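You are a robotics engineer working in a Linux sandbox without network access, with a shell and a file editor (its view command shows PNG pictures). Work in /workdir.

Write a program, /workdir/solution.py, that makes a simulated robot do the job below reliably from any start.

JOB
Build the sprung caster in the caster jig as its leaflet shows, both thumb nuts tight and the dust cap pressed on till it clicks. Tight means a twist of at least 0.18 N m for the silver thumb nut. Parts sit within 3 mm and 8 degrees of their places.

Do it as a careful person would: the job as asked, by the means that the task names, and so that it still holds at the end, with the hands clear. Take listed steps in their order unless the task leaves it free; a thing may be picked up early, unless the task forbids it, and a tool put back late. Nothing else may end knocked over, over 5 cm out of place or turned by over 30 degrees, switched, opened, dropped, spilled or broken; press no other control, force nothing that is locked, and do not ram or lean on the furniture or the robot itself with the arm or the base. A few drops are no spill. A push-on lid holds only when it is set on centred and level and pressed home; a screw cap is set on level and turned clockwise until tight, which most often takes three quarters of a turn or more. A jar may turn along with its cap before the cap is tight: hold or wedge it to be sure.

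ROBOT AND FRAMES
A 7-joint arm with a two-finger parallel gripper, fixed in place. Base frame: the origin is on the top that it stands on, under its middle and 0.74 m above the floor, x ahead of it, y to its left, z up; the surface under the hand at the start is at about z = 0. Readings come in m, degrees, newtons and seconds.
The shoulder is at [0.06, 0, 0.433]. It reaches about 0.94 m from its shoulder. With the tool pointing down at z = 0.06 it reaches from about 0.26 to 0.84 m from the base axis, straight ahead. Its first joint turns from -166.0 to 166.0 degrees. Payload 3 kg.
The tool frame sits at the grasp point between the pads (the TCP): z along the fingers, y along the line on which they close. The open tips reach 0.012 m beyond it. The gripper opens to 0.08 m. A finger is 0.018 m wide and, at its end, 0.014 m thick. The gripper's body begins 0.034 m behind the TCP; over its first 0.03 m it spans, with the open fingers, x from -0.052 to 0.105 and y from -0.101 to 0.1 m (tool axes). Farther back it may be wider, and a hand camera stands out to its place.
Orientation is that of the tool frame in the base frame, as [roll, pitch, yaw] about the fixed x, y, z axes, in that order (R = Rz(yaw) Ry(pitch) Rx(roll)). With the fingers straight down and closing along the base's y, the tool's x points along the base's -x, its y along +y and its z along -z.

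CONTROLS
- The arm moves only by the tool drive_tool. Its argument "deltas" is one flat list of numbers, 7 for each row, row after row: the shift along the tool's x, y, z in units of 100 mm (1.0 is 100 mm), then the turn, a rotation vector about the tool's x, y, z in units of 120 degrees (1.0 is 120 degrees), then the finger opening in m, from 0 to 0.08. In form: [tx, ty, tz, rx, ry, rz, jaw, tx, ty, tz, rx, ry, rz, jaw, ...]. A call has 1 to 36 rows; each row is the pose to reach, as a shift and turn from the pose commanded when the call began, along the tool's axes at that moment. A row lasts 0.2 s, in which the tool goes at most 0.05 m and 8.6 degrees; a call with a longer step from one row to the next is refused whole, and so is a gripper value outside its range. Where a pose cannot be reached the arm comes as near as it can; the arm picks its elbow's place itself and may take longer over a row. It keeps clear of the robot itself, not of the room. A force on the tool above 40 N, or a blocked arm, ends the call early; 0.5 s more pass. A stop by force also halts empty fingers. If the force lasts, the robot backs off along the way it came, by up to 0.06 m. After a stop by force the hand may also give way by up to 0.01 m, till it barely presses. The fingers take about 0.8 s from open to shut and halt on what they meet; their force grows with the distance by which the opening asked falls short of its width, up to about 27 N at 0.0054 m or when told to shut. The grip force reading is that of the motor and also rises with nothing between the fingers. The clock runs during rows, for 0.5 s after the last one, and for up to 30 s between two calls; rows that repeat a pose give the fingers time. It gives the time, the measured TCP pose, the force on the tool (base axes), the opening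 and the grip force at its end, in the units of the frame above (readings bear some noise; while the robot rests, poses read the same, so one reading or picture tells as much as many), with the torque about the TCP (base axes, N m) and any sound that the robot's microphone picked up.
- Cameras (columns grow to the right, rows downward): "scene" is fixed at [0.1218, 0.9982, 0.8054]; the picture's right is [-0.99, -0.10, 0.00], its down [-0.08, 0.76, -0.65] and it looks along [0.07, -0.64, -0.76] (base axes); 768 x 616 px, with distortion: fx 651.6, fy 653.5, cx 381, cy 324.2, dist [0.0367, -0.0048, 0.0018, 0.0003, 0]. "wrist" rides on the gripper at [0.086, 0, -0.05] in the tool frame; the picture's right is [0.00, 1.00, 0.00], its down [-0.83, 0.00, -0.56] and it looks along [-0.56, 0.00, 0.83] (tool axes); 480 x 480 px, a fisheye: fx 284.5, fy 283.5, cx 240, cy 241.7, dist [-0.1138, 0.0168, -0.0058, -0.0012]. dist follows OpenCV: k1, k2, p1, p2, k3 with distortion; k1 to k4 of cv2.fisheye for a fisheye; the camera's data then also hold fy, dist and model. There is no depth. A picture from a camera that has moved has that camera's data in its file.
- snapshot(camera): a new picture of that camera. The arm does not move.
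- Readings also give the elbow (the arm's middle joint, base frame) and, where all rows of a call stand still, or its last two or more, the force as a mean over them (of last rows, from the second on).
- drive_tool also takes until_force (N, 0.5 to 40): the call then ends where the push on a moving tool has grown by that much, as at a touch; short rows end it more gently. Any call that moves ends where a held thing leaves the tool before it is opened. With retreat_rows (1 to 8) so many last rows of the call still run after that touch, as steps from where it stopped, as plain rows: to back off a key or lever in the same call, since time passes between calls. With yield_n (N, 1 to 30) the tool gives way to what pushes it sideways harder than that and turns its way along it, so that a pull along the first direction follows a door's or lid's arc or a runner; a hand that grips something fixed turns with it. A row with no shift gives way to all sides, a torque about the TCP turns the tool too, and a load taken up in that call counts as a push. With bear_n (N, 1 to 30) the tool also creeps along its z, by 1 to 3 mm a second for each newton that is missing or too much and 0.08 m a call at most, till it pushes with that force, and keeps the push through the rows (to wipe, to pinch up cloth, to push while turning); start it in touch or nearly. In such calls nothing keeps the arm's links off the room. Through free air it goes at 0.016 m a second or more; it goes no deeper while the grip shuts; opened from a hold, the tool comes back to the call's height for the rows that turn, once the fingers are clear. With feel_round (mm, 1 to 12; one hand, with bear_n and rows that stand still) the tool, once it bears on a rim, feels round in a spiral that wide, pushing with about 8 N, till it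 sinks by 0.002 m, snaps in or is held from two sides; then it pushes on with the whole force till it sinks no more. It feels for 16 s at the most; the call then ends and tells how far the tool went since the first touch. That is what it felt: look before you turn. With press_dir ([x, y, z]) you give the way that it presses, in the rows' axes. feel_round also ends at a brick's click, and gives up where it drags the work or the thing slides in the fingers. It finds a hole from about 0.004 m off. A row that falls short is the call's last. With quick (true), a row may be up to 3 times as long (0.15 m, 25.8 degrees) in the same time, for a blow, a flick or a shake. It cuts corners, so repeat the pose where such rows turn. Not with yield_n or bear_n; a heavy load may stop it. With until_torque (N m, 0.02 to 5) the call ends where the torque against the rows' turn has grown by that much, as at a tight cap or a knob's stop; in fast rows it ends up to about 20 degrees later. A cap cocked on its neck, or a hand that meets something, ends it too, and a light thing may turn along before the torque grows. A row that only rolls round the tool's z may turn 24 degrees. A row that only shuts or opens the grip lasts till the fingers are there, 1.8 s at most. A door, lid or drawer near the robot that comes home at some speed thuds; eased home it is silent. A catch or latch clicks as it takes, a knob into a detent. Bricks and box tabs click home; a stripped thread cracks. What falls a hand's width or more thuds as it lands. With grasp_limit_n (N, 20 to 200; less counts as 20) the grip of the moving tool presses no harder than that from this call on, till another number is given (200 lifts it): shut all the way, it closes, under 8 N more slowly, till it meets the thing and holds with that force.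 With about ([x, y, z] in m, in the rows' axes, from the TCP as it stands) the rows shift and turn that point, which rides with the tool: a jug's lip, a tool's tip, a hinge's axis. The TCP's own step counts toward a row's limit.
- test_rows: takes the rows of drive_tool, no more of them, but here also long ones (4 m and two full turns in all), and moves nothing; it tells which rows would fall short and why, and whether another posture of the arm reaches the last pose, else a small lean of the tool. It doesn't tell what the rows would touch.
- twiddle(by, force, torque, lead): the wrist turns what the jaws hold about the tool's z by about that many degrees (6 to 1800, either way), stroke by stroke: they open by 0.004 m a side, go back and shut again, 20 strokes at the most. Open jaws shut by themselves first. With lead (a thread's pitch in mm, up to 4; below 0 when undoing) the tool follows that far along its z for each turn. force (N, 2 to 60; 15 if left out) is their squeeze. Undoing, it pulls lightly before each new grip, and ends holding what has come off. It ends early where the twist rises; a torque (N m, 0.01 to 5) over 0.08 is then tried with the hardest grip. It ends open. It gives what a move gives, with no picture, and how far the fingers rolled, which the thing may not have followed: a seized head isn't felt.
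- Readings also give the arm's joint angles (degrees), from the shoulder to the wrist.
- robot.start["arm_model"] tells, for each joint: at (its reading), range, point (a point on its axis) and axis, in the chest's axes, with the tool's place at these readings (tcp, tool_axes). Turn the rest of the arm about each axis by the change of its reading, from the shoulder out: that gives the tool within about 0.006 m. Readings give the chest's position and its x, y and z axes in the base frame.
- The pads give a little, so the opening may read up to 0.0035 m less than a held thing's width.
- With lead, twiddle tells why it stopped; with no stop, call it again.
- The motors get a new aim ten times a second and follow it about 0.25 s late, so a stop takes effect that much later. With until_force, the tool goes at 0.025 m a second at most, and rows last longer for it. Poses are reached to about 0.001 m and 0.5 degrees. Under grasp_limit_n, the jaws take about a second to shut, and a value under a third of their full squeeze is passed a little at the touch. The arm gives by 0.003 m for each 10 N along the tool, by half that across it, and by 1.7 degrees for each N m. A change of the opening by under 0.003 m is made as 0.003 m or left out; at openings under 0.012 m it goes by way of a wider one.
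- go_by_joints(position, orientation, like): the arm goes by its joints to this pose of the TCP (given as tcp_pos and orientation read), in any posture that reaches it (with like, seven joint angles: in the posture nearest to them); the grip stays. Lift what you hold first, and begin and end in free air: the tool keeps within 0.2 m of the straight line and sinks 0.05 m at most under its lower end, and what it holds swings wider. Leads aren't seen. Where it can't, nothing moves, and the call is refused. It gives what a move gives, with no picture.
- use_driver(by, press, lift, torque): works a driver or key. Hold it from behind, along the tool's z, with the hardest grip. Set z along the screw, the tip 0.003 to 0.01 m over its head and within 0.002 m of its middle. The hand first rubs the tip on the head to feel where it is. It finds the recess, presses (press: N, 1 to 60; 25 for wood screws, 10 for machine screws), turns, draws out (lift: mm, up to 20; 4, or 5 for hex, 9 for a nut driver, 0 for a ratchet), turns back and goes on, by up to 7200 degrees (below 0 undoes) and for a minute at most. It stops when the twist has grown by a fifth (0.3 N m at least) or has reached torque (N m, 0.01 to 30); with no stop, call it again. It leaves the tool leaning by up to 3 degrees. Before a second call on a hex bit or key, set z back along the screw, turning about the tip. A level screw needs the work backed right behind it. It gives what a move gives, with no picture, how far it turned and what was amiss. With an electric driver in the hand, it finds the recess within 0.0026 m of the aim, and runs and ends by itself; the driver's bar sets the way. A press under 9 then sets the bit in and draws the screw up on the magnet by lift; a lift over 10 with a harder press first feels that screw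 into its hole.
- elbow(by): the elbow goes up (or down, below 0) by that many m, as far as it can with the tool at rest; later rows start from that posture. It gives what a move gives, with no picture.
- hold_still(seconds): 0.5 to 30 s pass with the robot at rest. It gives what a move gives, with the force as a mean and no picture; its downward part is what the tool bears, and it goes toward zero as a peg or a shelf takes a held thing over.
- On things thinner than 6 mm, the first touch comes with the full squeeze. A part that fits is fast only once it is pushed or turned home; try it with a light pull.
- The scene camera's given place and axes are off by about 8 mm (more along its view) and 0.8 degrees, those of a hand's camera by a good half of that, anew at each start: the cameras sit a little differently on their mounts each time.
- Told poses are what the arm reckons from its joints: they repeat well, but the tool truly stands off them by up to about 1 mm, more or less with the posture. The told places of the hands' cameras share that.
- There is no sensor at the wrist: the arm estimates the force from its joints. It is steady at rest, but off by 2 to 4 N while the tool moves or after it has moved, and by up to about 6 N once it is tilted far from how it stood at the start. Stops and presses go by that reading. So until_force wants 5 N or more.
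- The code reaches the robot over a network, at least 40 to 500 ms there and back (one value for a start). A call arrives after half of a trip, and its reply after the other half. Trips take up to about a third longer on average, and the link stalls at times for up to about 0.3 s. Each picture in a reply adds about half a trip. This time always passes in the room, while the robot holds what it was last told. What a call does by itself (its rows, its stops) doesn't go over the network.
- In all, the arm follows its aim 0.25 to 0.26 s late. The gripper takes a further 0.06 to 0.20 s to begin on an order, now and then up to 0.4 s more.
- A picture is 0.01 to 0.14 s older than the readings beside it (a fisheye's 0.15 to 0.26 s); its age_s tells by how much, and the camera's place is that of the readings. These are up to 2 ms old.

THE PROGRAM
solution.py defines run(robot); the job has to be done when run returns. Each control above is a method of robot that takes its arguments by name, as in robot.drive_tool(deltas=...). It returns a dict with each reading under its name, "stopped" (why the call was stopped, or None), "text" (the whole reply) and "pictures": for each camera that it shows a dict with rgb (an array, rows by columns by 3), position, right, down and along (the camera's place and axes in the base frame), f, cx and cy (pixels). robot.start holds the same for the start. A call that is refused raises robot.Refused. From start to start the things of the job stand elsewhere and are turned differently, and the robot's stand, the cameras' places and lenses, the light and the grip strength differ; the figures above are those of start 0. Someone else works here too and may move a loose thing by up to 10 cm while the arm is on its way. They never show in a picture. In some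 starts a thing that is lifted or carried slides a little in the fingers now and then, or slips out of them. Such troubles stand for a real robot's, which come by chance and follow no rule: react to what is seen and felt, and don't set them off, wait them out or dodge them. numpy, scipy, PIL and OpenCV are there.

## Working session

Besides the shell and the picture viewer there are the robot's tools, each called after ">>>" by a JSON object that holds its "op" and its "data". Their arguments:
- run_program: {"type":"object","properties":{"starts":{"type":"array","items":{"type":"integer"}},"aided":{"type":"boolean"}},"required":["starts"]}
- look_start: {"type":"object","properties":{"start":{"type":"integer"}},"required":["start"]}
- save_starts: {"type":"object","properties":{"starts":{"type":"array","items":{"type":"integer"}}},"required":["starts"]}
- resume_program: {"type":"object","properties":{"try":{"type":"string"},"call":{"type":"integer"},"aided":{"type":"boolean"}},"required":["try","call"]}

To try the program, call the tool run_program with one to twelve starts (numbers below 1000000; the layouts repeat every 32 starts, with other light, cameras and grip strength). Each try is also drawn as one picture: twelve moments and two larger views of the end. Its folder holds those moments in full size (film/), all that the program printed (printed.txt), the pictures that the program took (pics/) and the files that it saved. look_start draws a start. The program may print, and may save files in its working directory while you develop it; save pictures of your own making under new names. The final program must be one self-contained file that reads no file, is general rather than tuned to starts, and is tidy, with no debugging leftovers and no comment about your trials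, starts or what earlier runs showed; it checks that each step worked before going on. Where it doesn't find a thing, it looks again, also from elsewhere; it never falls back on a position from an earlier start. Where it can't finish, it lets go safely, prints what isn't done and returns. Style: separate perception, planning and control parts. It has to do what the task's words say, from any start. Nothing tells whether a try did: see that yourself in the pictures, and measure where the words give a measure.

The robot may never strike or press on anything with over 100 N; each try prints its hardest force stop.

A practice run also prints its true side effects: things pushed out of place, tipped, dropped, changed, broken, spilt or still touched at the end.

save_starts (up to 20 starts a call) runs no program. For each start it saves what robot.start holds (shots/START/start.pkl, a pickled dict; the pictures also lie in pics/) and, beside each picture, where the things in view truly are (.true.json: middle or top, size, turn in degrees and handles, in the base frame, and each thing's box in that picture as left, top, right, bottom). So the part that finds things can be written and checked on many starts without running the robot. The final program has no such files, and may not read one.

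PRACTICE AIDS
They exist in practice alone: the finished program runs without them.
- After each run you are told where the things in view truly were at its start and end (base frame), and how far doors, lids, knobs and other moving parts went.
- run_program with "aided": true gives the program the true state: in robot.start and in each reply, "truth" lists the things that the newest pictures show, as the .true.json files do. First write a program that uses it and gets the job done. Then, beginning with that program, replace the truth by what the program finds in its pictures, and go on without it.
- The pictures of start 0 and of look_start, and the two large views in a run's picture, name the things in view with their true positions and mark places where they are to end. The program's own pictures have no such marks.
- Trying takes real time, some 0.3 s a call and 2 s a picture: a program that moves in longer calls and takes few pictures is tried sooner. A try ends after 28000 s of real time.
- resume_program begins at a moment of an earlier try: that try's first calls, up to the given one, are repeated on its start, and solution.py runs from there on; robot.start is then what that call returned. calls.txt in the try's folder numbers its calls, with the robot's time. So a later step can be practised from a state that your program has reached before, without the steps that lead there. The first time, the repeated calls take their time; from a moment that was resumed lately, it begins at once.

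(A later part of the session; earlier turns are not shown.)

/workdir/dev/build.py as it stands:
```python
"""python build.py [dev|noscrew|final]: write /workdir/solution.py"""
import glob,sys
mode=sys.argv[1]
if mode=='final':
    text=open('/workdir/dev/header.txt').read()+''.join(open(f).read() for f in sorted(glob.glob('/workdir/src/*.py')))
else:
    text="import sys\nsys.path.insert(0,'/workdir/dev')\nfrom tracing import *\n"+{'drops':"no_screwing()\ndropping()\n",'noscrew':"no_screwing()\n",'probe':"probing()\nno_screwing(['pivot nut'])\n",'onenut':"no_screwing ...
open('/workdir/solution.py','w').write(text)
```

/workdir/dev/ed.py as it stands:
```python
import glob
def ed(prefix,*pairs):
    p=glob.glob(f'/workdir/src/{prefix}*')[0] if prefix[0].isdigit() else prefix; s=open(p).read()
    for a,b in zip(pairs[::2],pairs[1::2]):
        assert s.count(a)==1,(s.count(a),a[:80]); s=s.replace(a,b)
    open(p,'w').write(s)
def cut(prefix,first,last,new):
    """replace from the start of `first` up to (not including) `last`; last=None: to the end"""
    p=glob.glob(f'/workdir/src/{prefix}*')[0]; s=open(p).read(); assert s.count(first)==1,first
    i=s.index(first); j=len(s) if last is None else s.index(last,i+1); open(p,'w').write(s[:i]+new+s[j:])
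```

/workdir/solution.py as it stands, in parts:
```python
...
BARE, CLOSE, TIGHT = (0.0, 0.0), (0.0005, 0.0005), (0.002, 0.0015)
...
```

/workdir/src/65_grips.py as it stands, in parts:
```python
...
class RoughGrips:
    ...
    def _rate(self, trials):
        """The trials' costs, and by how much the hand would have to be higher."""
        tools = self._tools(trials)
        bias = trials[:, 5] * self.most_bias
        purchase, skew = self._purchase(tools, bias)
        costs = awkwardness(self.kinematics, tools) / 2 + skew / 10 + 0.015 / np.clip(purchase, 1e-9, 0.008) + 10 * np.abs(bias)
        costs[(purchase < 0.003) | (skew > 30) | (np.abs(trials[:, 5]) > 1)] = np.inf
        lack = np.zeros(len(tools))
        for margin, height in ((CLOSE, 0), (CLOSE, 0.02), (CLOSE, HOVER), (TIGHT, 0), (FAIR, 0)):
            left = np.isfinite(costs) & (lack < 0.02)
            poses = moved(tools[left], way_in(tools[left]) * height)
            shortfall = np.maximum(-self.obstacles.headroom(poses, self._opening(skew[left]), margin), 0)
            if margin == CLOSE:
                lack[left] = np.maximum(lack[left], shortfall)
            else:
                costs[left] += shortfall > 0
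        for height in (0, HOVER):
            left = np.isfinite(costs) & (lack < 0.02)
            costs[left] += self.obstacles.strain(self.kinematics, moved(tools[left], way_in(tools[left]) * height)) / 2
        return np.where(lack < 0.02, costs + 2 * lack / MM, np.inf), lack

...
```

```bash
cd /workdir; cat src/67_hauls.py; python - <<'E'
import ast,re,collections
s=open('solution.py').read(); t=ast.parse(s)
names=collections.Counter(re.findall(r'[A-Za-z_]\w*',s))
defs=[]
for n in ast.walk(t):
    if isinstance(n,(ast.FunctionDef,ast.ClassDef)): defs.append(n.name)
    if isinstance(n,ast.Name) and isinstance(n.ctx,ast.Store): defs.append(n.id)
    if isinstance(n,ast.Attribute) and isinstance(n.ctx,ast.Store): defs.append(n.attr)
    if isinstance(n,ast.arg): defs.append(n.arg)
    if isinstance(n,(ast.Import,ast.ImportFrom)): defs+= [(a.asname or a.name) for a in n.names]
print('once:',sorted({d for d in defs if names[d]==1}))
print('long lines',[(i+1,len(l)) for i,l in enumerate(s.splitlines()) if len(l)>140])
print(re.findall(r'.*\b(?:open\(|pickle|truth|trial|debug|start \d|TODO).*',s))
print(len(s.splitlines()),len(s))
E
```

```text
# =============================================================================
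# Planning: pulling a kitting board to where a part on it can be reached, and back
# =============================================================================

class Haul:
    """The grip on a board's peg or rail, and the board's motions (in the base frame) that follow from the hand's shifts."""

    def __init__(self, grip, shifts, motions):
        self.grip, self.shifts, self.motions = grip, shifts, motions


class HaulPlanner:
    """A rail holds the board's heading. About a peg it swivels, and swings after the hand like a trailer."""

    STEP, MOST_STEPS, MOST_TURN, FRICTION_RADIUS = 0.015, 14, 50, 0.119

    def __init__(self, kinematics, bench, board):
        self.kinematics, self.bench, self.board = kinematics, bench, board
        self.cargo = [board] + bench.riders(board)
        self.others = Obstacles(bench, self.cargo)
        self.origin = bench.hauled_from.get(board.kind, board.pose)
        points = [apply(t.pose, t.shape.points) for t in self.cargo[1:]]
        edge = np.column_stack([divided(board.shape.bodies[0][1][:96:24, :2], [60]), np.zeros(240)])
        self.outline = np.vstack([apply(board.pose, edge)] + [p[::5] for p in points])
        self.ground = Relief(bench.jig, self.others.solids, 0.004, 0, self.outline[:, 2].max() + 0.003)

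    def _handles(self):
        """For each peg and rail that the hand can take: its place, the best grips and their costs, and how it steers the board."""
        pegs = [((*peg, 12), 12, range(0, 360, 15), True) for peg in PEGS[self.board.kind]]
        rails = [((x, y, 12), 8, (0, 180), False) for x in RAILS[self.board.kind] for y in (-95, -55)]
        for spot, width, closings, swivels in pegs + rails:
            options = [Grip(moved(hand_pose(np.array(spot) * MM, closing - 90, pitch) @ shift(z=-FINGER_TIP),
                                  UP * 0.0093 * abs(np.sin(np.radians(pitch)))), width, 0, "handle")
                       for closing in closings for pitch in (0, -15, 15, -25, 25)]
            tools = self.board.pose @ np.array([grip.tool for grip in options])
            costs = rate_approach(self.kinematics, Obstacles(self.bench), tools, options[0].wide, 0.0)
            best = cheapest(costs)[:12]
            lever = np.hypot(*spot[:2]) * MM
            if len(best):
                steering = 1 / (lever + self.FRICTION_RADIUS ** 2 / lever) if swivels else 0.0
                yield apply(self.board.pose, np.array(spot) * MM), [options[k] for k in best], costs[best], steering

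    @staticmethod
    def _motions(handle, states):
        """A state is the handle's shift in x and y and the board's turn about it (radians)."""
        motions = np.tile(np.eye(4), (len(states), 1, 1))
        motions[:, :3, :3] = Rotation.from_rotvec(np.outer(states[:, 2], UP)).as_matrix()
        return moved(motions, handle + states * [1, 1, 0] - motions[:, :3, :3] @ handle)

    def _towed(self, handle, steering, states, steps):
        """The states after the handle has made these short steps."""
        lever = unit(self._motions(handle, states)[:, :2, :2] @ (handle - self.board.pose[:3, 3])[:2])
        return states + np.column_stack([steps, steering * (lever[:, 0] * steps[:, 1] - lever[:, 1] * steps[:, 0])])

    def _hits(self, motions):
        points = self.outline @ motions[:, :3, :3].transpose(0, 2, 1) + motions[:, None, :3, 3]
        return (self.ground.under(points) > 0).sum(1)

    def strayed(self, motions):
        """How far the board would be from where it first lay, and by how many degrees it would be turned."""
        poses = inverse(self.origin) @ motions @ self.board.pose
        return np.linalg.norm(poses[..., :3, 3], axis=-1), np.abs(heading(poses[..., :3, 0]))

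    @property
    def is_astray(self):
        gap, angle = self.strayed(np.eye(4))
        return gap > 0.03 or angle > 15

    def _ways(self, handle, tools, opening, steering):
        """Ever longer clear ways as rows of states, and for each of them which of the tool poses can follow it."""
        ways, usable, seen = np.zeros((1, 1, 3)), np.ones((1, len(tools)), bool), set()
        hits, steps = self._hits(np.eye(4)[None]), circle(self.STEP, count=16)
        for _ in range(self.MOST_STEPS):
            parent = np.repeat(np.arange(len(ways)), len(steps))
            states = self._towed(handle, steering, ways[parent, -1], np.tile(steps, (len(ways), 1)))
            motions = self._motions(handle, states)
            new_hits = self._hits(motions)
            cells = [tuple(cell) for cell in np.round(states / [0.008, 0.008, 0.05])]
            free = np.flatnonzero((new_hits <= hits[parent]) & (self.strayed(motions)[1] < self.MOST_TURN))
            fresh = np.array(list({cells[k]: k for k in free if cells[k] not in seen}.values()), int)
            seen.update(cells[k] for k in fresh)
            hands = moved(np.broadcast_to(tools, (len(fresh), *tools.shape)), states[fresh, None] * [1, 1, 0])
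            usable = usable[parent[fresh]] & (self.others.headroom(hands, opening, FAIR) > 0).reshape(-1, len(tools))
            fresh, usable = fresh[usable.any(1)], usable[usable.any(1)]
            if len(fresh) == 0:
                return
            ways, hits = np.concatenate([ways[parent[fresh]], states[fresh, None]], 1), new_hits[fresh]
            yield ways, usable

    def _hauls(self, rate):
        """Hauls, the best first; rate gives a cost for each state that a handle can be brought to."""
        options = []
        for handle, grips_, grip_costs, steering in self._handles():
            tools = self.board.pose @ np.array([grip.tool for grip in grips_])
            for ways, usable in self._ways(handle, tools, grips_[0].wide, steering):
                effort = 0.3 * ways.shape[1]
                if options and effort + grip_costs[0] / 2 > min(option[0] for option in options):
                    break
                costs = rate(handle, steering, ways[:, -1])[:, None] + np.where(usable, grip_costs / 2 + effort, np.inf)
                rows, columns = np.unravel_index(cheapest(costs.ravel())[:60], costs.shape)
                strain = self.others.strain(self.kinematics, moved(tools[columns], ways[rows, -1] * [1, 1, 0]))
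                options += [(costs[r, c] + more / 2, Haul(grips_[c], ways[r] * [1, 1, 0], self._motions(handle, ways[r])))
                            for r, c, more in zip(rows, columns, strain) if np.isfinite(more)]
        return [haul for _, haul in sorted(options, key=lambda option: option[0])]

    def uncovering(self, thing):
        """Hauls after which the hand can take this part off the board."""
        options = [(where @ grip.tool, grip) for where in alike_poses(thing.kind, thing.pose) for grip in grips(thing.kind)]
        tools, wide = np.array([tool for tool, _ in options]), np.array([grip.wide for _, grip in options])
        free = np.flatnonzero(angle_between(tools[:, :3, 2], -UP) < 42)
        free = free[Obstacles(self.bench, only=self.cargo).headroom(tools[free], wide[free], TIGHT) > -1e-4]
        free = free[np.argsort([options[k][1].cost for k in free], kind="stable")]
        free = free[np.unique(np.round(tools[free, :3, :3].reshape(-1, 9) * 2.5), axis=0, return_index=True)[1]]

        def rate(handle, _, states):
            motions = self._motions(handle, states)
            costs = rate_approach(self.kinematics, self.others, (motions[:, None] @ tools[free]).reshape(-1, 4, 4),
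                                  np.tile(wide[free], len(motions)), 0.0)
            return costs.reshape(len(motions), -1).min(1, initial=np.inf)

        return self._hauls(rate)

    def returning(self):
        """Hauls that bring the board nearer to where it first lay; one that a second haul could complete counts as nearly as good."""
        def disorder(motions):
            gap, angle = self.strayed(motions)
            return gap / 0.01 + angle / 8 + np.maximum(angle - 15, 0) / 2

        def rate(handle, steering, states):
            costs = disorder(self._motions(handle, states))
            rest = (apply(self.origin @ inverse(self.board.pose), handle) - handle - states)[:, :2]
            for _ in range(8):
                states = self._towed(handle, steering, states, rest / 8)
            later = disorder(self._motions(handle, states)) + 2.5 + 0.5 * np.linalg.norm(rest, axis=1) / self.STEP
            return np.where(costs < disorder(np.eye(4)) - 0.5, np.minimum(costs, later), np.inf)

        return self._hauls(rate)
once: ['run']
long lines []
['        """Stops that wind out of a tight corner and up toward the middle of the arm\'s range, found by random trials."""', '    trials = [(TIGHT, share, np.inf) for share in (0, 0.2, 0.45, 0.7, 1)] + [(FAIR, 0, 2.0), (ROOMY, 0, 0.6)]', '    for margin, share, penalty in trials:', '    def _tools(self, trials):', '        """A trial is the hand\'s facing, pitch and roll, the x and z of the part\'s middle in the tool\'s frame, and a bias."""', '        tools = np.tile(pose(self.thing.middle), (len(trials), 1, 1))', '        tools[:, :3, :3] = Rotation.from_euler("ZYX", trials[:, :3], degrees=True).as_matrix() @ hand_pose((0, 0, 0), 0)[:3, :3]', '        return moved(tools, -tools[:, :3, 0] * trials[:, 3:4] - tools[:,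 :3, 2] * trials[:, 4:5])', '    def _rate(self, trials):', '        """The trials\' costs, and by how much the hand would have to be higher."""', '        tools = self._tools(trials)', '        bias = trials[:, 5] * self.most_bias', '        costs[(purchase < 0.003) | (skew > 30) | (np.abs(trials[:, 5]) > 1)] = np.inf', '        """The best grips that a few rounds of random trials turn up."""', '        trials = random.uniform(low, high, (50000, 6))', '            best = trials[cheapest(self._rate(trials)[0])[:60]]', '            trials = np.vstack([best, np.repeat(best, 30, 0) + random.normal(0, spread, (30 * len(best), 6)) * (high - low)])', '        costs, lack = self._rate(trials)', '        tools = self._tools(trials[cheapest(np.where(lack > 0, np.inf, costs))[::20]])']
2979 151187
```

```bash
cd /workdir/dev; python - <<'E'
import re
from ed import *
ed('60','found by random trials','found by random sampling')
ed('65','''    trials = [(TIGHT, share''','''    checks = [(TIGHT, share''','for margin, share, penalty in trials','for margin, share, penalty in checks',
   'A trial is the','A sample is the',"The trials' costs","The samples' costs",'rounds of random trials turn up','rounds of random sampling turn up')
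p='/workdir/src/65_grips.py'; s=open(p).read(); s=re.sub(r'\btrials\b','samples',s); open(p,'w').write(s)
E
grep -n "samples" ../src/65_grips.py | cut -c1-150; python build.py final; cd ..; grep -n -i "trial" solution.py; awk 'length>140' solution.py | wc -l; python -c "
import runpy; m=runpy.run_path('solution.py'); print('ok',m['run'])"; cp solution.py dev/final_054.py; rm -rf dev/src_054; cp -r src dev/src_054
```

```text
137:    def _tools(self, samples):
139:        tools = np.tile(pose(self.thing.middle), (len(samples), 1, 1))
140:        tools[:, :3, :3] = Rotation.from_euler("ZYX", samples[:, :3], degrees=True).as_matrix() @ hand_pose((0, 0, 0), 0)[:3, :3]
141:        return moved(tools, -tools[:, :3, 0] * samples[:, 3:4] - tools[:, :3, 2] * samples[:, 4:5])
159:    def _rate(self, samples):
160:        """The samples' costs, and by how much the hand would have to be higher."""
161:        tools = self._tools(samples)
162:        bias = samples[:, 5] * self.most_bias
165:        costs[(purchase < 0.003) | (skew > 30) | (np.abs(samples[:, 5]) > 1)] = np.inf
184:        samples = random.uniform(low, high, (50000, 6))
186:            best = samples[cheapest(self._rate(samples)[0])[:60]]
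189:            samples = np.vstack([best, np.repeat(best, 30, 0) + random.normal(0, spread, (30 * len(best), 6)) * (high - low)])
190:        costs, lack = self._rate(samples)
191:        tools = self._tools(samples[cheapest(np.where(lack > 0, np.inf, costs))[::20]])
0
ok <function run at 0x7fa37acd7d80>
```

>>> {"op": "run_program", "data": {"starts": [417,419,425,433,435,437,438,439,440,442,443,446]}}

```text
start 417: the program ran to its end; ended at 1270 s after 551 calls; force stops 0; side effects: none; picture: runs/054_start417/film.png
truly, at the start (base frame, m): studded fork leg middle [0.585, 0.356, 0.037], turned -144.0 degrees; plain fork leg middle [0.141, -0.224, 0.021], turned -96.0 degrees; gold axle spacer middle [0.596, 0.263, 0.022], turned -128.0 degrees; blue-sealed bearing middle [0.651, 0.22, 0.022], turned -128.0 degrees; gold axle spacer middle [0.562, 0.22, 0.022], turned -128.0 degrees; blue-sealed bearing middle [0.617, 0.177, 0.022], turned -128.0 degrees; black crush tube middle [0.445, 0.202, 0.023], turned -128.0 degrees; yellow urethane wheel middle [0.198, 0.058, 0.015], turned 19.0 degrees; green bumper middle [0.533, -0.001, 0.02], turned 20.0 degrees; fork crown middle [0.21, -0.229, 0.03], turned 105.0 degrees; stem barrel middle [0.29, -0.186, 0.026], turned -108.0 degrees; silver thumb nut middle [0.453, 0.094, 0.008], turned 21.0 degrees; silver thumb nut middle [0.209, -0.137, 0.012], turned 156.0 degrees; black dust cap middle [0.284, -0.245, 0.026], turned 90.0 degrees; wide caster kitting board middle [0.546, 0.201, 0.012], turned -128.0 degrees; caster leaflet middle [0.568, -0.268, 0.133], turned -129.0 degrees
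truly, at the end (base frame, m): studded fork leg middle [0.407, 0.01, 0.06], turned -135.0 degrees; plain fork leg middle [0.407, 0.009, 0.077], turned -136.0 degrees; gold axle spacer middle [0.426, 0.036, 0.07], turned -156.0 degrees; yellow urethane wheel middle [0.426, 0.036, 0.054], turned 6.0 degrees; green bumper middle [0.371, -0.005, 0.054], turned -54.0 degrees; fork crown middle [0.368, -0.046, 0.054], turned -132.0 degrees; stem barrel middle [0.351, -0.063, 0.054], turned -50.0 degrees; silver thumb nut middle [0.425, 0.037, 0.089], turned 30.0 degrees; silver thumb nut middle [0.394, -0.02, 0.088], turned -173.0 degrees; black dust cap middle [0.331, -0.082, 0.054], turned -53.0 degrees; caster leaflet middle [0.568, -0.268, 0.133], turned -129.0 degrees; narrow caster kitting board middle [0.21, -0.232, 0.012], turned -96.0 degrees; wide caster kitting board middle [0.546, 0.201, 0.012], turned -128.0 degrees
The caster is built.

start 419: the program ran to its end; ended at 1165 s after 526 calls; force stops 0; side effects: none; picture: runs/054_start419/film.png
truly, at the start (base frame, m): studded fork leg middle [0.537, 0.357, 0.032], turned 29.0 degrees; plain fork leg middle [0.309, -0.114, 0.021], turned -106.0 degrees; gold axle spacer middle [0.734, 0.311, 0.022], turned -135.0 degrees; blue-sealed bearing middle [0.783, 0.262, 0.022], turned -135.0 degrees; gold axle spacer middle [0.695, 0.273, 0.022], turned -135.0 degrees; blue-sealed bearing middle [0.744, 0.223, 0.022], turned -135.0 degrees; black crush tube middle [0.577, 0.268, 0.023], turned -135.0 degrees; yellow urethane wheel middle [0.368, 0.249, 0.015], turned -67.0 degrees; green bumper middle [0.77, 0.367, 0.02], turned 3.0 degrees; fork crown middle [0.376, -0.13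, 0.03], turned 95.0 degrees; stem barrel middle [0.463, -0.102, 0.026], turned -119.0 degrees; silver thumb nut middle [0.845, 0.291, 0.008], turned -98.0 degrees; silver thumb nut middle [0.414, -0.041, 0.013], turned -12.0 degrees; black dust cap middle [0.446, -0.159, 0.026], turned 79.0 degrees; wide caster kitting board middle [0.677, 0.255, 0.012], turned -135.0 degrees
truly, at the end (base frame, m): studded fork leg middle [0.513, 0.116, 0.06], turned -136.0 degrees; plain fork leg middle [0.512, 0.116, 0.077], turned -136.0 degrees; yellow urethane wheel middle [0.532, 0.142, 0.054], turned -86.0 degrees; green bumper middle [0.476, 0.102, 0.054], turned 89.0 degrees; fork crown middle [0.474, 0.06, 0.054], turned -131.0 degrees; stem barrel middle [0.457, 0.042, 0.054], turned -48.0 degrees; silver thumb nut middle [0.499, 0.086, 0.088], turned 96.0 degrees; silver thumb nut middle [0.532, 0.142, 0.089], turned 145.0 degrees; black dust cap middle [0.438, 0.023, 0.054], turned 160.0 degrees; narrow caster kitting board middle [0.375, -0.133, 0.012], turned -106.0 degrees; wide caster kitting board middle [0.677, 0.255, 0.012], turned -135.0 degrees; caster leaflet middle [0.747, -0.182, 0.133], turned -133.0 degrees
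The caster is built.

start 425: the program ran to its end; ended at 1219 s after 584 calls; force stops 0; side effects: none; picture: runs/054_start425/film.png
truly, at the start (base frame, m): studded fork leg middle [0.498, -0.279, 0.032], turned -138.0 degrees; plain fork leg middle [0.18, -0.248, 0.021], turned -177.0 degrees; gold axle spacer middle [0.721, -0.173, 0.022], turned -175.0 degrees; blue-sealed bearing middle [0.727, -0.242, 0.022], turned -175.0 degrees; gold axle spacer middle [0.666, -0.177, 0.022], turned -175.0 degrees; blue-sealed bearing middle [0.672, -0.247, 0.022], turned -175.0 degrees; black crush tube middle [0.572, -0.105, 0.023], turned -175.0 degrees; yellow urethane wheel middle [0.384, -0.045, 0.015], turned -5.0 degrees; green bumper middle [0.829, -0.155, 0.02], turned -23.0 degrees; fork crown middle [0.187, -0.317, 0.03], turned 23.0 degrees; stem barrel middle [0.242, -0.389, 0.026], turned 166.0 degrees; silver thumb nut middle [0.401, -0.332, 0.008], turned 153.0 degrees; silver thumb nut middle [0.025, -0.309, 0.008], turned -123.0 degrees; black dust cap middle [0.183, -0.392, 0.026], turned 30.0 degrees; caster leaflet middle [0.405, -0.565, 0.133], turned 178.0 degrees; narrow caster kitting board middle [0.184, -0.317, 0.012], turned -177.0 degrees
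truly, at the end (base frame, m): studded fork leg middle [0.445, -0.181, 0.06], turned 180.0 degrees; plain fork leg middle [0.444, -0.181, 0.077], turned 179.0 degrees; yellow urethane wheel middle [0.476, -0.175, 0.054], turned -20.0 degrees; green bumper middle [0.409, -0.166, 0.054], turned 51.0 degrees; fork crown middle [0.378, -0.193, 0.054], turned -176.0 degrees; stem barrel middle [0.354, -0.193, 0.054], turned -92.0 degrees; silver thumb nut middle [0.477, -0.175, 0.089], turned 169.0 degrees; silver thumb nut middle [0.415, -0.193, 0.088], turned -70.0 degrees; black dust cap middle [0.326, -0.194, 0.054], turned -90.0 degrees; narrow caster kitting board middle [0.184, -0.317, 0.012], turned -177.0 degrees; wide caster kitting board middle [0.641, -0.179, 0.012], turned -175.0 degrees; caster leaflet middle [0.405, -0.565, 0.133], turned 178.0 degrees
dust cap: the cap is not where it was
The caster is built.

start 433: the program ran to its end; ended at 998 s after 608 calls; force stops 0; side effects: none; picture: runs/054_start433/film.png
truly, at the start (base frame, m): studded fork leg middle [0.161, 0.763, 0.042], turned -81.0 degrees; plain fork leg middle [0.212, 0.091, 0.021], turned -81.0 degrees; gold axle spacer middle [0.247, 0.726, 0.022], turned -92.0 degrees; blue-sealed bearing middle [0.317, 0.724, 0.022], turned -92.0 degrees; gold axle spacer middle [0.245, 0.671, 0.022], turned -92.0 degrees; blue-sealed bearing middle [0.315, 0.669, 0.022], turned -92.0 degrees; black crush tube middle [0.162, 0.587, 0.023], turned -92.0 degrees; yellow urethane wheel middle [0.115, 0.324, 0.015], turned 154.0 degrees; green bumper middle [0.166, 0.437, 0.02], turned 161.0 degrees; fork crown middle [0.279, 0.105, 0.03], turned 121.0 degrees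; stem barrel middle [0.346, 0.167, 0.026], turned -96.0 degrees; silver thumb nut middle [0.403, 0.758, 0.008], turned 102.0 degrees; silver thumb nut middle [0.433, 0.365, 0.008], turned -60.0 degrees; black dust cap middle [0.355, 0.109, 0.026], turned 105.0 degrees
truly, at the end (base frame, m): studded fork leg middle [0.281, 0.393, 0.06], turned -90.0 degrees; plain fork leg middle [0.194, 0.405, 0.003], turned -99.0 degrees; gold axle spacer middle [0.275, 0.424, 0.07], turned -109.0 degrees; blue-sealed bearing middle [0.275, 0.425, 0.062], turned -123.0 degrees; yellow urethane wheel middle [0.275, 0.424, 0.054], turned 108.0 degrees; green bumper middle [0.266, 0.357, 0.054], turned 43.0 degrees; fork crown middle [0.293, 0.326, 0.054], turned -89.0 degrees; stem barrel middle [0.393, 0.253, 0.026], turned -145.0 degrees; silver thumb nut middle [0.403, 0.758, 0.008], turned 102.0 degrees; silver thumb nut middle [0.03, 0.468, 0.008], turned -6.0 degrees; black dust cap middle [0.427, 0.204, 0.026], turned 39.0 degrees; wide caster kitting board middle [0.244, 0.646, 0.012], turned -92.0 degrees; narrow caster kitting board middle [0.363, 0.165, 0.012], turned -55.0 degrees
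plain leg: the plain leg doesn't show in its seat
plain leg: the hand has no room to handle the plain leg
plain leg: the hand has no room to handle the plain leg
plain leg: the hand has no room to handle the plain leg
plain leg: the hand has no room to handle the plain leg
plain leg: the hand has no room to handle the plain leg
plain leg: the hand has no room to handle the plain leg
plain leg: the hand has no room to handle the plain leg
plain leg: the hand has no room to handle the plain leg
Not finished: the plain leg could not be fitted. Not fitted: plain leg, axle nut, pivot nut, barrel, dust cap.

start 435: the program ran to its end; ended at 1196 s after 560 calls; force stops 0; side effects: none; picture: runs/054_start435/film.png
truly, at the start (base frame, m): studded fork leg middle [0.122, 0.607, 0.032], turned 119.0 degrees; plain fork leg middle [0.282, 0.172, 0.021], turned -79.0 degrees; gold axle spacer middle [0.295, 0.695, 0.022], turned -90.0 degrees; blue-sealed bearing middle [0.365, 0.695, 0.022], turned -90.0 degrees; gold axle spacer middle [0.295, 0.64, 0.022], turned -90.0 degrees; blue-sealed bearing middle [0.365, 0.64, 0.022], turned -90.0 degrees; black crush tube middle [0.215, 0.553, 0.023], turned -90.0 degrees; yellow urethane wheel middle [0.428, 0.368, 0.015], turned 99.0 degrees; green bumper middle [0.409, 0.754, 0.02], turned -91.0 degrees; fork crown middle [0.349, 0.188, 0.03], turned 123.0 degrees; stem barrel middle [0.413, 0.252, 0.026], turned -94.0 degrees; silver thumb nut middle [0.199, 0.367, 0.008], turned 152.0 degrees; silver thumb nut middle [0.374, -0.004, 0.008], turned 12.0 degrees; black dust cap middle [0.424, 0.194, 0.026], turned 107.0 degrees; wide caster kitting board middle [0.295, 0.615, 0.012], turned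 -90.0 degrees; narrow caster kitting board middle [0.35, 0.185, 0.012], turned -79.0 degrees
truly, at the end (base frame, m): studded fork leg middle [0.281, 0.394, 0.06], turned -91.0 degrees; plain fork leg middle [0.281, 0.394, 0.077], turned -91.0 degrees; yellow urethane wheel middle [0.275, 0.427, 0.054], turned 114.0 degrees; green bumper middle [0.265, 0.358, 0.054], turned 93.0 degrees; fork crown middle [0.293, 0.327, 0.054], turned -84.0 degrees; stem barrel middle [0.293, 0.303, 0.054], turned -2.0 degrees; silver thumb nut middle [0.275, 0.426, 0.089], turned -134.0 degrees; silver thumb nut middle [0.292, 0.364, 0.088], turned 39.0 degrees; black dust cap middle [0.294, 0.276, 0.054], turned -11.0 degrees; narrow caster kitting board middle [0.35, 0.185, 0.012], turned -79.0 degrees; wide caster kitting board middle [0.295, 0.615, 0.012], turned -90.0 degrees; caster leaflet middle [0.657, 0.412, 0.133], turned -88.0 degrees
axle nut: the nut is not where it was
The caster is built.

start 437: the program ran to its end; ended at 1384 s after 642 calls; force stops 0; side effects: none; picture: runs/054_start437/film.png
truly, at the start (base frame, m): studded fork leg middle [0.532, 0.33, 0.05], turned 29.0 degrees; plain fork leg middle [0.151, -0.149, 0.021], turned -159.0 degrees; gold axle spacer middle [0.577, 0.278, 0.022], turned -160.0 degrees; blue-sealed bearing middle [0.601, 0.212, 0.022], turned -160.0 degrees; gold axle spacer middle [0.525, 0.259, 0.022], turned -160.0 degrees; blue-sealed bearing middle [0.549, 0.193, 0.022], turned -160.0 degrees; black crush tube middle [0.416, 0.304, 0.023], turned -160.0 degrees; yellow urethane wheel middle [0.459, -0.11, 0.015], turned 55.0 degrees; green bumper middle [0.343, -0.077, 0.02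], turned 166.0 degrees; fork crown middle [0.179, -0.212, 0.03], turned 39.0 degrees; stem barrel middle [0.254, -0.263, 0.026], turned -179.0 degrees; silver thumb nut middle [0.544, 0.004, 0.008], turned -30.0 degrees; silver thumb nut middle [0.1, -0.248, 0.018], turned -164.0 degrees; black dust cap middle [0.199, -0.285, 0.026], turned 26.0 degrees; wide caster kitting board middle [0.502, 0.25, 0.012], turned -160.0 degrees; orange toggle link middle [0.728, 0.438, 0.022], turned -135.0 degrees
truly, at the end (base frame, m): studded fork leg middle [0.407, 0.01, 0.06], turned -136.0 degrees; plain fork leg middle [0.407, 0.01, 0.077], turned -136.0 degrees; yellow urethane wheel middle [0.426, 0.037, 0.054], turned 70.0 degrees; green bumper middle [0.37, -0.005, 0.054], turned 114.0 degrees; fork crown middle [0.368, -0.046, 0.054], turned -133.0 degrees; stem barrel middle [0.351, -0.063, 0.054], turned 135.0 degrees; silver thumb nut middle [0.425, 0.037, 0.089], turned -30.0 degrees; silver thumb nut middle [0.394, -0.02, 0.088], turned -122.0 degrees; black dust cap middle [0.331, -0.082, 0.054], turned 137.0 degrees; narrow caster kitting board middle [0.194, -0.225, 0.012], turned -167.0 degrees; caster leaflet middle [0.584, -0.302, 0.133], turned -136.0 degrees; wide caster kitting board middle [0.501, 0.251, 0.012], turned -160.0 degrees
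The caster is built.

start 438: the program ran to its end; ended at 1300 s after 587 calls; force stops 0; side effects: none; picture: runs/054_start438/film.png
truly, at the start (base frame, m): studded fork leg middle [0.408, 0.269, 0.042], turned 28.0 degrees; plain fork leg middle [0.799, 0.146, 0.021], turned -23.0 degrees; gold axle spacer middle [0.255, 0.245, 0.022], turned 0.0 degrees; blue-sealed bearing middle [0.255, 0.315, 0.022], turned 0.0 degrees; gold axle spacer middle [0.31, 0.245, 0.022], turned 0.0 degrees; blue-sealed bearing middle [0.31, 0.315, 0.022], turned 0.0 degrees; black crush tube middle [0.397, 0.165, 0.023], turned 0.0 degrees; yellow urethane wheel middle [0.169, 0.271, 0.015], turned 140.0 degrees; green bumper middle [0.516, 0.352, 0.02], turned 11.0 degrees; fork crown middle [0.824, 0.211, 0.03], turned 179.0 degrees; stem barrel middle [0.806, 0.3, 0.026], turned -37.0 degrees; silver thumb nut middle [0.353, 0.104, 0.008], turned 110.0 degrees; silver thumb nut middle [0.632, 0.368, 0.008], turned -141.0 degrees; black dust cap middle [0.86, 0.277, 0.026], turned 163.0 degrees; red ball grip middle [0.057, 0.33, 0.037], turned 0.0 degrees; wide caster kitting board middle [0.335, 0.245, 0.012], turned 0.0 degrees
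truly, at the end (base frame, m): studded fork leg middle [0.556, 0.23, 0.06], turned -1.0 degrees; plain fork leg middle [0.555, 0.231, 0.077], turned -1.0 degrees; yellow urethane wheel middle [0.523, 0.225, 0.054], turned -12.0 degrees; green bumper middle [0.591, 0.215, 0.054], turned 36.0 degrees; fork crown middle [0.622, 0.242, 0.054], turned -177.0 degrees; stem barrel middle [0.647, 0.242, 0.054], turned 89.0 degrees; silver thumb nut middle [0.586, 0.242, 0.088], turned 32.0 degrees; silver thumb nut middle [0.523, 0.225, 0.089], turned 160.0 degrees; black dust cap middle [0.674, 0.242, 0.055], turned -83.0 degrees; narrow caster kitting board middle [0.823, 0.215, 0.012], turned -23.0 degrees; caster leaflet middle [0.569, 0.532, 0.133], turned -9.0 degrees
crown: the crown has slipped out of the fingers
crown: the crown doesn't show in its seat
The caster is built.

start 439: the program ran to its end; ended at 1184 s after 533 calls; force stops 1, the hardest at 40 N; side effects: none; picture: runs/054_start439/film.png
truly, at the start (base frame, m): studded fork leg middle [0.63, 0.388, 0.036], turned 4.0 degrees; plain fork leg middle [0.219, -0.029, 0.021], turned -129.0 degrees; gold axle spacer middle [0.708, 0.269, 0.022], turned -135.0 degrees; blue-sealed bearing middle [0.757, 0.22, 0.022], turned -135.0 degrees; gold axle spacer middle [0.669, 0.231, 0.022], turned -135.0 degrees; blue-sealed bearing middle [0.718, 0.181, 0.022], turned -135.0 degrees; black crush tube middle [0.551, 0.226, 0.023], turned -135.0 degrees; yellow urethane wheel middle [0.512, -0.024, 0.015], turned -33.0 degrees; green bumper middle [0.547, 0.34, 0.02], turned 42.0 degrees; fork crown middle [0.274, -0.071, 0.03], turned 72.0 degrees; stem barrel middle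 [0.364, -0.079, 0.026], turned -144.0 degrees; silver thumb nut middle [0.366, 0.071, 0.008], turned -14.0 degrees; silver thumb nut middle [0.269, -0.24, 0.008], turned -145.0 degrees; black dust cap middle [0.327, -0.125, 0.026], turned 57.0 degrees; narrow caster kitting board middle [0.272, -0.073, 0.012], turned -129.0 degrees; caster leaflet middle [0.669, -0.188, 0.133], turned -126.0 degrees
truly, at the end (base frame, m): studded fork leg middle [0.477, 0.081, 0.06], turned -136.0 degrees; plain fork leg middle [0.477, 0.08, 0.077], turned -136.0 degrees; yellow urethane wheel middle [0.496, 0.107, 0.054], turned 26.0 degrees; green bumper middle [0.441, 0.066, 0.054], turned -64.0 degrees; fork crown middle [0.439, 0.024, 0.054], turned -131.0 degrees; stem barrel middle [0.422, 0.007, 0.054], turned 137.0 degrees; silver thumb nut middle [0.496, 0.107, 0.089], turned 29.0 degrees; silver thumb nut middle [0.464, 0.051, 0.088], turned -124.0 degrees; black dust cap middle [0.403, -0.013, 0.054], turned -45.0 degrees; narrow caster kitting board middle [0.27, -0.074, 0.012], turned -128.0 degrees; caster leaflet middle [0.669, -0.188, 0.133], turned -126.0 degrees; wide caster kitting board middle [0.651, 0.213, 0.012], turned -135.0 degrees
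The caster is built.

start 440: the program ran to its end; ended at 1236 s after 577 calls; force stops 0; side effects: none; picture: runs/054_start440/film.png
truly, at the start (base frame, m): studded fork leg middle [0.571, -0.007, 0.032], turned 144.0 degrees; plain fork leg middle [0.203, -0.099, 0.021], turned -130.0 degrees; gold axle spacer middle [0.574, 0.365, 0.022], turned -115.0 degrees; blue-sealed bearing middle [0.637, 0.336, 0.022], turned -115.0 degrees; gold axle spacer middle [0.551, 0.315, 0.022], turned -115.0 degrees; blue-sealed bearing middle [0.614, 0.286, 0.022], turned -115.0 degrees; black crush tube middle [0.441, 0.27, 0.023], turned -115.0 degrees; yellow urethane wheel middle [0.494, 0.187, 0.022], turned 160.0 degrees; green bumper middle [0.499, -0.11, 0.02], turned 31.0 degrees; fork crown middle [0.258, -0.141, 0.03], turned 71.0 degrees; stem barrel middle [0.348, -0.15, 0.026], turned -144.0 degrees; silver thumb nut middle [0.338, 0.014, 0.008], turned 155.0 degrees; silver thumb nut middle [0.253, -0.263, 0.012], turned 59.0 degrees; black dust cap middle [0.31, -0.195, 0.026], turned 56.0 degrees; caster leaflet middle [0.635, -0.246, 0.133], turned -147.0 degrees
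truly, at the end (base frame, m): studded fork leg middle [0.442, 0.045, 0.06], turned -136.0 degrees; plain fork leg middle [0.442, 0.045, 0.077], turned -137.0 degrees; yellow urethane wheel middle [0.461, 0.072, 0.054], turned 141.0 degrees; green bumper middle [0.406, 0.031, 0.054], turned -34.0 degrees; fork crown middle [0.403, -0.011, 0.054], turned -128.0 degrees; stem barrel middle [0.387, -0.028, 0.054], turned -46.0 degrees; silver thumb nut middle [0.429, 0.016, 0.088], turned 118.0 degrees; silver thumb nut middle [0.461, 0.072, 0.089], turned 177.0 degrees; black dust cap middle [0.368, -0.048, 0.054], turned 150.0 degrees; narrow caster kitting board middle [0.252, -0.141, 0.012], turned -127.0 degrees; caster leaflet middle [0.635, -0.246, 0.133], turned -147.0 degrees; wide caster kitting board middle [0.54, 0.293, 0.012], turned -115.0 degrees
plain leg: the hand has no room to handle the plain leg
The caster is built.

start 442: the program ran to its end; ended at 1594 s after 769 calls; force stops 0; side effects: none; picture: runs/054_start442/film.png
truly, at the start (base frame, m): studded fork leg middle [0.287, 0.121, 0.032], turned -140.0 degrees; plain fork leg middle [0.688, -0.445, 0.021], turned -63.0 degrees; gold axle spacer middle [0.311, 0.019, 0.022], turned -44.0 degrees; blue-sealed bearing middle [0.359, 0.07, 0.022], turned -44.0 degrees; gold axle spacer middle [0.35, -0.019, 0.022], turned -44.0 degrees; blue-sealed bearing middle [0.399, 0.031, 0.022], turned -44.0 degrees; black crush tube middle [0.357, -0.137, 0.023], turned -44.0 degrees; yellow urethane wheel middle [0.636, -0.286, 0.015], turned -65.0 degrees; green bumper middle [0.481, 0.043, 0.011], turned -45.0 degrees; fork crown middle [0.748, -0.411, 0.03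], turned 139.0 degrees; stem barrel middle [0.791, -0.331, 0.026], turned -77.0 degrees; silver thumb nut middle [0.198, -0.054, 0.008], turned 59.0 degrees; silver thumb nut middle [0.581, -0.348, 0.008], turned -23.0 degrees; black dust cap middle [0.818, -0.384, 0.026], turned 123.0 degrees; wide caster kitting board middle [0.368, -0.036, 0.012], turned -44.0 degrees
truly, at the end (base frame, m): studded fork leg middle [0.556, -0.159, 0.06], turned -46.0 degrees; plain fork leg middle [0.556, -0.159, 0.077], turned -46.0 degrees; yellow urethane wheel middle [0.53, -0.14, 0.054], turned -67.0 degrees; green bumper middle [0.57, -0.196, 0.054], turned 46.0 degrees; fork crown middle [0.612, -0.197, 0.054], turned -37.0 degrees; stem barrel middle [0.63, -0.214, 0.054], turned 38.0 degrees; silver thumb nut middle [0.585, -0.172, 0.088], turned 55.0 degrees; silver thumb nut middle [0.529, -0.14, 0.089], turned 7.0 degrees; black dust cap middle [0.65, -0.233, 0.054], turned 45.0 degrees; narrow caster kitting board middle [0.75, -0.414, 0.012], turned -63.0 degrees
crown: the crown doesn't show in its seat
axle nut: the nut is not where it was
The caster is built.

start 443: the program ran to its end; ended at 1124 s after 524 calls; force stops 0; side effects: none; picture: runs/054_start443/film.png
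truly, at the start (base frame, m): studded fork leg middle [0.079, 0.743, 0.037], turned -26.0 degrees; plain fork leg middle [0.193, 0.11, 0.021], turned -100.0 degrees; gold axle spacer middle [0.24, 0.718, 0.022], turned -93.0 degrees; blue-sealed bearing middle [0.31, 0.714, 0.022], turned -93.0 degrees; gold axle spacer middle [0.237, 0.663, 0.022], turned -93.0 degrees; blue-sealed bearing middle [0.307, 0.659, 0.022], turned -93.0 degrees; black crush tube middle [0.153, 0.58, 0.023], turned -93.0 degrees; yellow urethane wheel middle [0.139, 0.366, 0.015], turned 171.0 degrees; green bumper middle [0.156, 0.463, 0.02], turned -100.0 degrees; fork crown middle [0.262, 0.101, 0.03], turned 102.0 degrees; stem barrel middle [0.344, 0.139, 0.026], turned -114.0 degrees; silver thumb nut middle [0.47, 0.345, 0.008], turned -162.0 degrees; silver thumb nut middle [0.408, 0.335, 0.008], turned 136.0 degrees; black dust cap middle [0.334, 0.081, 0.026], turned 87.0 degrees; wide caster kitting board middle [0.236, 0.638, 0.012], turned -93.0 degrees
truly, at the end (base frame, m): studded fork leg middle [0.281, 0.394, 0.06], turned -91.0 degrees; plain fork leg middle [0.281, 0.394, 0.077], turned -91.0 degrees; yellow urethane wheel middle [0.276, 0.427, 0.054], turned 157.0 degrees; green bumper middle [0.265, 0.359, 0.054], turned 154.0 degrees; fork crown middle [0.293, 0.327, 0.054], turned -86.0 degrees; stem barrel middle [0.293, 0.303, 0.054], turned -177.0 degrees; silver thumb nut middle [0.292, 0.364, 0.088], turned -134.0 degrees; silver thumb nut middle [0.275, 0.426, 0.089], turned -179.0 degrees; black dust cap middle [0.294, 0.276, 0.054], turned -176.0 degrees; narrow caster kitting board middle [0.256, 0.1, 0.012], turned -98.0 degrees; caster leaflet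 middle [0.632, 0.318, 0.133], turned -90.0 degrees; wide caster kitting board middle [0.236, 0.638, 0.012], turned -93.0 degrees
The caster is built.

start 446: the program ran to its end; ended at 1149 s after 557 calls; force stops 0; side effects: none; picture: runs/054_start446/film.png
truly, at the start (base frame, m): studded fork leg middle [0.185, 0.766, 0.05], turned 72.0 degrees; plain fork leg middle [0.169, 0.206, 0.021], turned -93.0 degrees; gold axle spacer middle [0.257, 0.775, 0.022], turned -105.0 degrees; blue-sealed bearing middle [0.324, 0.758, 0.022], turned -105.0 degrees; gold axle spacer middle [0.243, 0.722, 0.022], turned -105.0 degrees; blue-sealed bearing middle [0.31, 0.704, 0.022], turned -105.0 degrees; black crush tube middle [0.143, 0.658, 0.023], turned -105.0 degrees; yellow urethane wheel middle [0.326, 0.638, 0.025], turned 162.0 degrees; green bumper middle [0.099, 0.443, 0.02], turned -121.0 degrees; fork crown middle [0.238, 0.205, 0.03], turned 108.0 degrees; stem barrel middle [0.316, 0.251, 0.026], turned -108.0 degrees; silver thumb nut middle [0.311, 0.375, 0.008], turned -175.0 degrees; silver thumb nut middle [0.152, 0.327, 0.008], turned -44.0 degrees; black dust cap middle [0.312, 0.192, 0.026], turned 93.0 degrees; caster leaflet middle [0.538, 0.329, 0.133], turned -101.0 degrees; narrow caster kitting board middle [0.238, 0.202, 0.012], turned -93.0 degrees
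truly, at the end (base frame, m): studded fork leg middle [0.23, 0.445, 0.06], turned -91.0 degrees; plain fork leg middle [0.231, 0.444, 0.077], turned -91.0 degrees; yellow urethane wheel middle [0.226, 0.477, 0.054], turned 160.0 degrees; green bumper middle [0.215, 0.409, 0.054], turned -80.0 degrees; fork crown middle [0.242, 0.378, 0.054], turned -88.0 degrees; stem barrel middle [0.242, 0.353, 0.054], turned -1.0 degrees; silver thumb nut middle [0.242, 0.414, 0.088], turned -133.0 degrees; silver thumb nut middle [0.225, 0.477, 0.089], turned -2.0 degrees; black dust cap middle [0.242, 0.326, 0.054], turned -176.0 degrees; narrow caster kitting board middle [0.238, 0.202, 0.012], turned -93.0 degrees; caster leaflet middle [0.538, 0.329, 0.133], turned -101.0 degrees; wide caster kitting board middle [0.236, 0.698, 0.012], turned -105.0 degrees
The caster is built.
```

```bash
cd /workdir/dev; cat pics.py; ls ../runs/054_start433 ../runs/054_start433/film; ls ../runs/054_start433/pics | grep png | wc -l; awk '{printf "%s:%s:%s ", $1,$2,substr($4,1,2)}' ../runs/054_start433/calls.txt | fold -w 200 | tail -32 | head -24
```

```text
"""python pics.py RUN t0 t1 [cols] [size]: montage of a run's wrist pictures between two robot times"""
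import cv2,glob,sys,numpy as np
d=f'/workdir/runs/{sys.argv[1]}/'; t0,t1=float(sys.argv[2]),float(sys.argv[3]); cols=int(sys.argv[4]) if len(sys.argv)>4 else 5; S=int(sys.argv[5]) if len(sys.argv)>5 else 260
calls=[l.split() for l in open(d+'calls.txt')]
snaps=[(int(c[0]),float(c[1])) for c in calls if c[3]=='snapshot']
fs=sorted((f for f in glob.glob(d+'pics/*.png') if '/000' not in f),key=lambda f:int(f.split('/')[-1].split('_')[0]))
ims=[]
for (n,t),f in zip(snaps,fs):
    if t0<=t<=t1:
        im=cv2.resize(cv2.imread(f)[60:440,50:430],(S,S),interpolation=cv2.INTER_AREA); cv2.putText(im,f'{n} t{t:.0f}',(4,14),0,.5,(0,255,255),1); ims.append(im)
while len(ims)%cols: ims.append(ims[0]*0)
cv2.imwrite('/workdir/dev/v.png',np.vstack([np.hstack(ims[k:k+cols]) for k in range(0,len(ims),cols)])); print(len(ims))
../runs/054_start433:
calls.txt
film
film.png
pics
printed.txt
solution.py

../runs/054_start433/film:
00_0s.png
01_32s.png
02_58s.png
03_125s.png
04_177s.png
05_252s.png
06_312s.png
07_430s.png
08_594s.png
09_773s.png
10_858s.png
11_998s.png
166
:215.8:te 122:218.6:dr 123:218.8:sn 124:221.1:te 125:224.4:dr 126:224.7:sn 127:226.4:dr 128:229.0:dr 129:230.3:dr 130:230.6:sn 131:232.7:dr 132:233.0:sn 133:234.5:dr 134:235.9:dr 135:236.2:te 136:238.
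9:dr 137:239.2:sn 138:240.9:dr 139:243.5:dr 140:247.5:dr 141:250.0:dr 142:251.6:dr 143:252.9:dr 144:254.3:dr 145:254.6:sn 146:255.6:te 147:258.2:dr 148:258.4:sn 149:258.9:te 150:260.9:dr 151:261.1:sn 
152:263.1:te 153:265.3:dr 154:265.6:sn 155:267.4:dr 156:269.9:dr 157:270.2:sn 158:272.4:dr 159:272.7:sn 160:274.3:dr 161:275.6:dr 162:275.9:te 163:278.9:dr 164:279.1:sn 165:281.0:dr 166:283.6:dr 167:2
88.7:dr 168:291.5:dr 169:293.0:dr 170:294.4:dr 171:295.8:dr 172:296.0:sn 173:297.3:te 174:300.5:dr 175:300.7:sn 176:302.4:te 177:304.8:dr 178:305.0:sn 179:306.8:dr 180:309.4:dr 181:309.6:sn 182:311.7:
dr 183:312.0:sn 184:313.5:dr 185:314.9:dr 186:315.2:te 187:318.6:dr 188:318.9:sn 189:320.7:dr 190:323.3:dr 191:325.5:dr 192:328.0:dr 193:329.6:dr 194:330.9:dr 195:332.3:dr 196:332.7:te 197:334.3:dr 19
8:336.1:dr 199:337.6:dr 200:343.1:dr 201:344.6:dr 202:346.0:dr 203:347.3:dr 204:347.6:sn 205:348.9:te 206:352.3:dr 207:352.5:sn 208:354.4:te 209:356.3:dr 210:356.6:sn 211:358.4:dr 212:360.9:dr 213:361
.2:sn 214:363.3:dr 215:363.6:sn 216:365.2:dr 217:366.5:dr 218:366.9:te 219:370.2:dr 220:370.5:sn 221:372.4:dr 222:374.9:dr 223:376.9:dr 224:379.4:dr 225:381.0:dr 226:382.4:dr 227:383.7:dr 228:384.1:te
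 229:385.7:dr 230:387.6:dr 231:389.2:dr 232:393.2:dr 233:394.8:dr 234:396.2:dr 235:397.5:dr 236:397.8:sn 237:399.1:te 238:403.2:dr 239:403.4:sn 240:407.8:go 241:408.1:te 242:410.6:dr 243:410.9:sn 244:
412.6:dr 245:415.2:dr 246:415.4:sn 247:417.5:dr 248:417.8:sn 249:419.4:dr 250:420.8:dr 251:421.1:te 252:424.8:dr 253:425.1:sn 254:427.0:dr 255:429.7:dr 256:431.7:dr 257:433.1:dr 258:434.4:dr 259:434.9
:te 260:437.1:dr 261:437.4:sn 262:439.4:go 263:439.7:te 264:443.2:dr 265:443.5:sn 266:448.3:te 267:451.9:dr 268:452.1:sn 269:454.0:dr 270:456.6:dr 271:456.8:sn 272:459.1:dr 273:459.3:sn 274:460.9:dr 2
75:462.3:dr 276:462.6:te 277:465.6:dr 278:465.8:sn 279:467.8:dr 280:470.3:dr 281:475.9:dr 282:478.7:dr 283:480.2:dr 284:481.6:dr 285:482.9:dr 286:483.1:sn 287:484.7:te 288:487.3:dr 289:487.5:sn 290:48
8.1:te 291:491.4:dr 292:491.7:sn 293:494.7:te 294:497.5:dr 295:497.7:sn 296:499.6:dr 297:502.2:dr 298:502.5:sn 299:504.8:dr 300:505.1:sn 301:506.7:dr 302:508.0:dr 303:508.4:te 304:512.9:dr 305:513.2:s
n 306:515.1:dr 307:517.6:dr 308:522.0:dr 309:524.5:dr 310:526.3:dr 311:527.6:dr 312:529.0:dr 313:529.2:sn 314:530.5:te 315:533.5:dr 316:533.8:sn 317:539.4:te 318:542.0:dr 319:543.2:dr 320:546.8:dr 321
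:548.3:dr 322:556.3:dr 323:558.2:dr 324:559.8:dr 325:561.1:dr 326:562.5:dr 327:563.0:te 328:565.1:dr 329:565.4:sn 330:568.5:go 331:568.8:te 332:570.6:dr 333:570.8:sn 334:572.0:te 335:578.3:dr 336:578.
6:sn 337:580.4:dr 338:583.9:dr 339:584.2:sn 340:586.6:dr 341:586.9:sn 342:588.5:dr 343:589.9:dr 344:590.1:te 345:593.5:dr 346:595.1:dr 347:596.4:dr 348:597.8:dr 349:598.0:sn 350:599.3:te 351:603.1:dr 
352:603.3:sn 353:605.8:go 354:606.1:te 355:609.9:dr 356:610.1:sn 357:611.4:te 358:615.3:dr 359:615.6:sn 360:616.2:te 361:618.1:dr 362:618.4:sn 363:618.9:te 364:621.9:dr 365:622.1:sn 366:622.6:te 367:6
25.0:dr 368:625.2:sn 369:625.7:te 370:629.3:dr 371:629.5:sn 372:633.0:te 373:635.2:dr 374:635.5:sn 375:636.0:te 376:640.2:dr 377:640.4:sn 378:645.2:te 379:647.6:dr 380:647.9:sn 381:650.3:go 382:650.6:
te 383:652.6:dr 384:652.9:sn 385:654.0:te 386:656.7:dr 387:657.0:sn 388:657.5:te 389:660.9:dr 390:661.1:sn 391:664.4:te 392:666.7:dr 393:667.0:sn 394:668.9:dr 395:671.4:dr 396:671.6:sn 397:674.0:dr 39
8:674.2:sn 399:675.9:dr 400:677.2:dr 401:677.5:te 402:681.1:dr 403:681.3:sn 404:683.3:dr 405:685.9:dr 406:687.4:dr 407:688.8:dr 408:690.2:dr 409:690.6:te 410:692.7:dr 411:693.0:sn 412:694.1:te 413:696
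.0:dr 414:696.3:sn 415:696.8:te 416:700.2:dr 417:700.5:sn 418:705.5:go 419:705.8:te 420:709.6:dr 421:709.8:sn 422:711.6:dr 423:714.2:dr 424:714.5:sn 425:716.6:dr 426:716.8:sn 427:718.4:dr 428:719.7:dr
 429:720.0:te 430:721.8:dr 431:722.0:sn 432:723.9:dr 433:726.6:dr 434:728.1:dr 435:729.5:dr 436:730.8:dr 437:731.2:te 438:733.4:dr 439:733.6:sn 440:734.5:te 441:736.5:dr 442:736.7:sn 443:737.2:te 444:
740.6:dr 445:740.9:sn 446:742.4:te 447:744.8:dr 448:745.0:sn 449:745.8:te 450:748.8:dr 451:749.0:sn 452:749.6:te 453:752.0:dr 454:752.2:sn 455:752.7:te 456:755.6:dr 457:755.9:sn 458:756.3:te 459:758.5
:dr 460:758.7:sn 461:760.9:te 462:766.1:dr 463:766.3:sn 464:768.7:go 465:769.0:te 466:772.8:dr 467:773.0:sn 468:773.5:te 469:777.3:dr 470:777.5:sn 471:797.6:go 472:797.9:te 473:800.5:dr 474:800.7:sn 4
75:801.8:te 476:804.8:dr 477:805.0:sn 478:805.8:te 479:810.4:dr 480:810.6:sn 481:811.4:te 482:814.5:dr 483:814.8:sn 484:815.5:te 485:818.9:dr 486:819.1:sn 487:819.8:te 488:823.3:dr 489:823.5:sn 490:82
```

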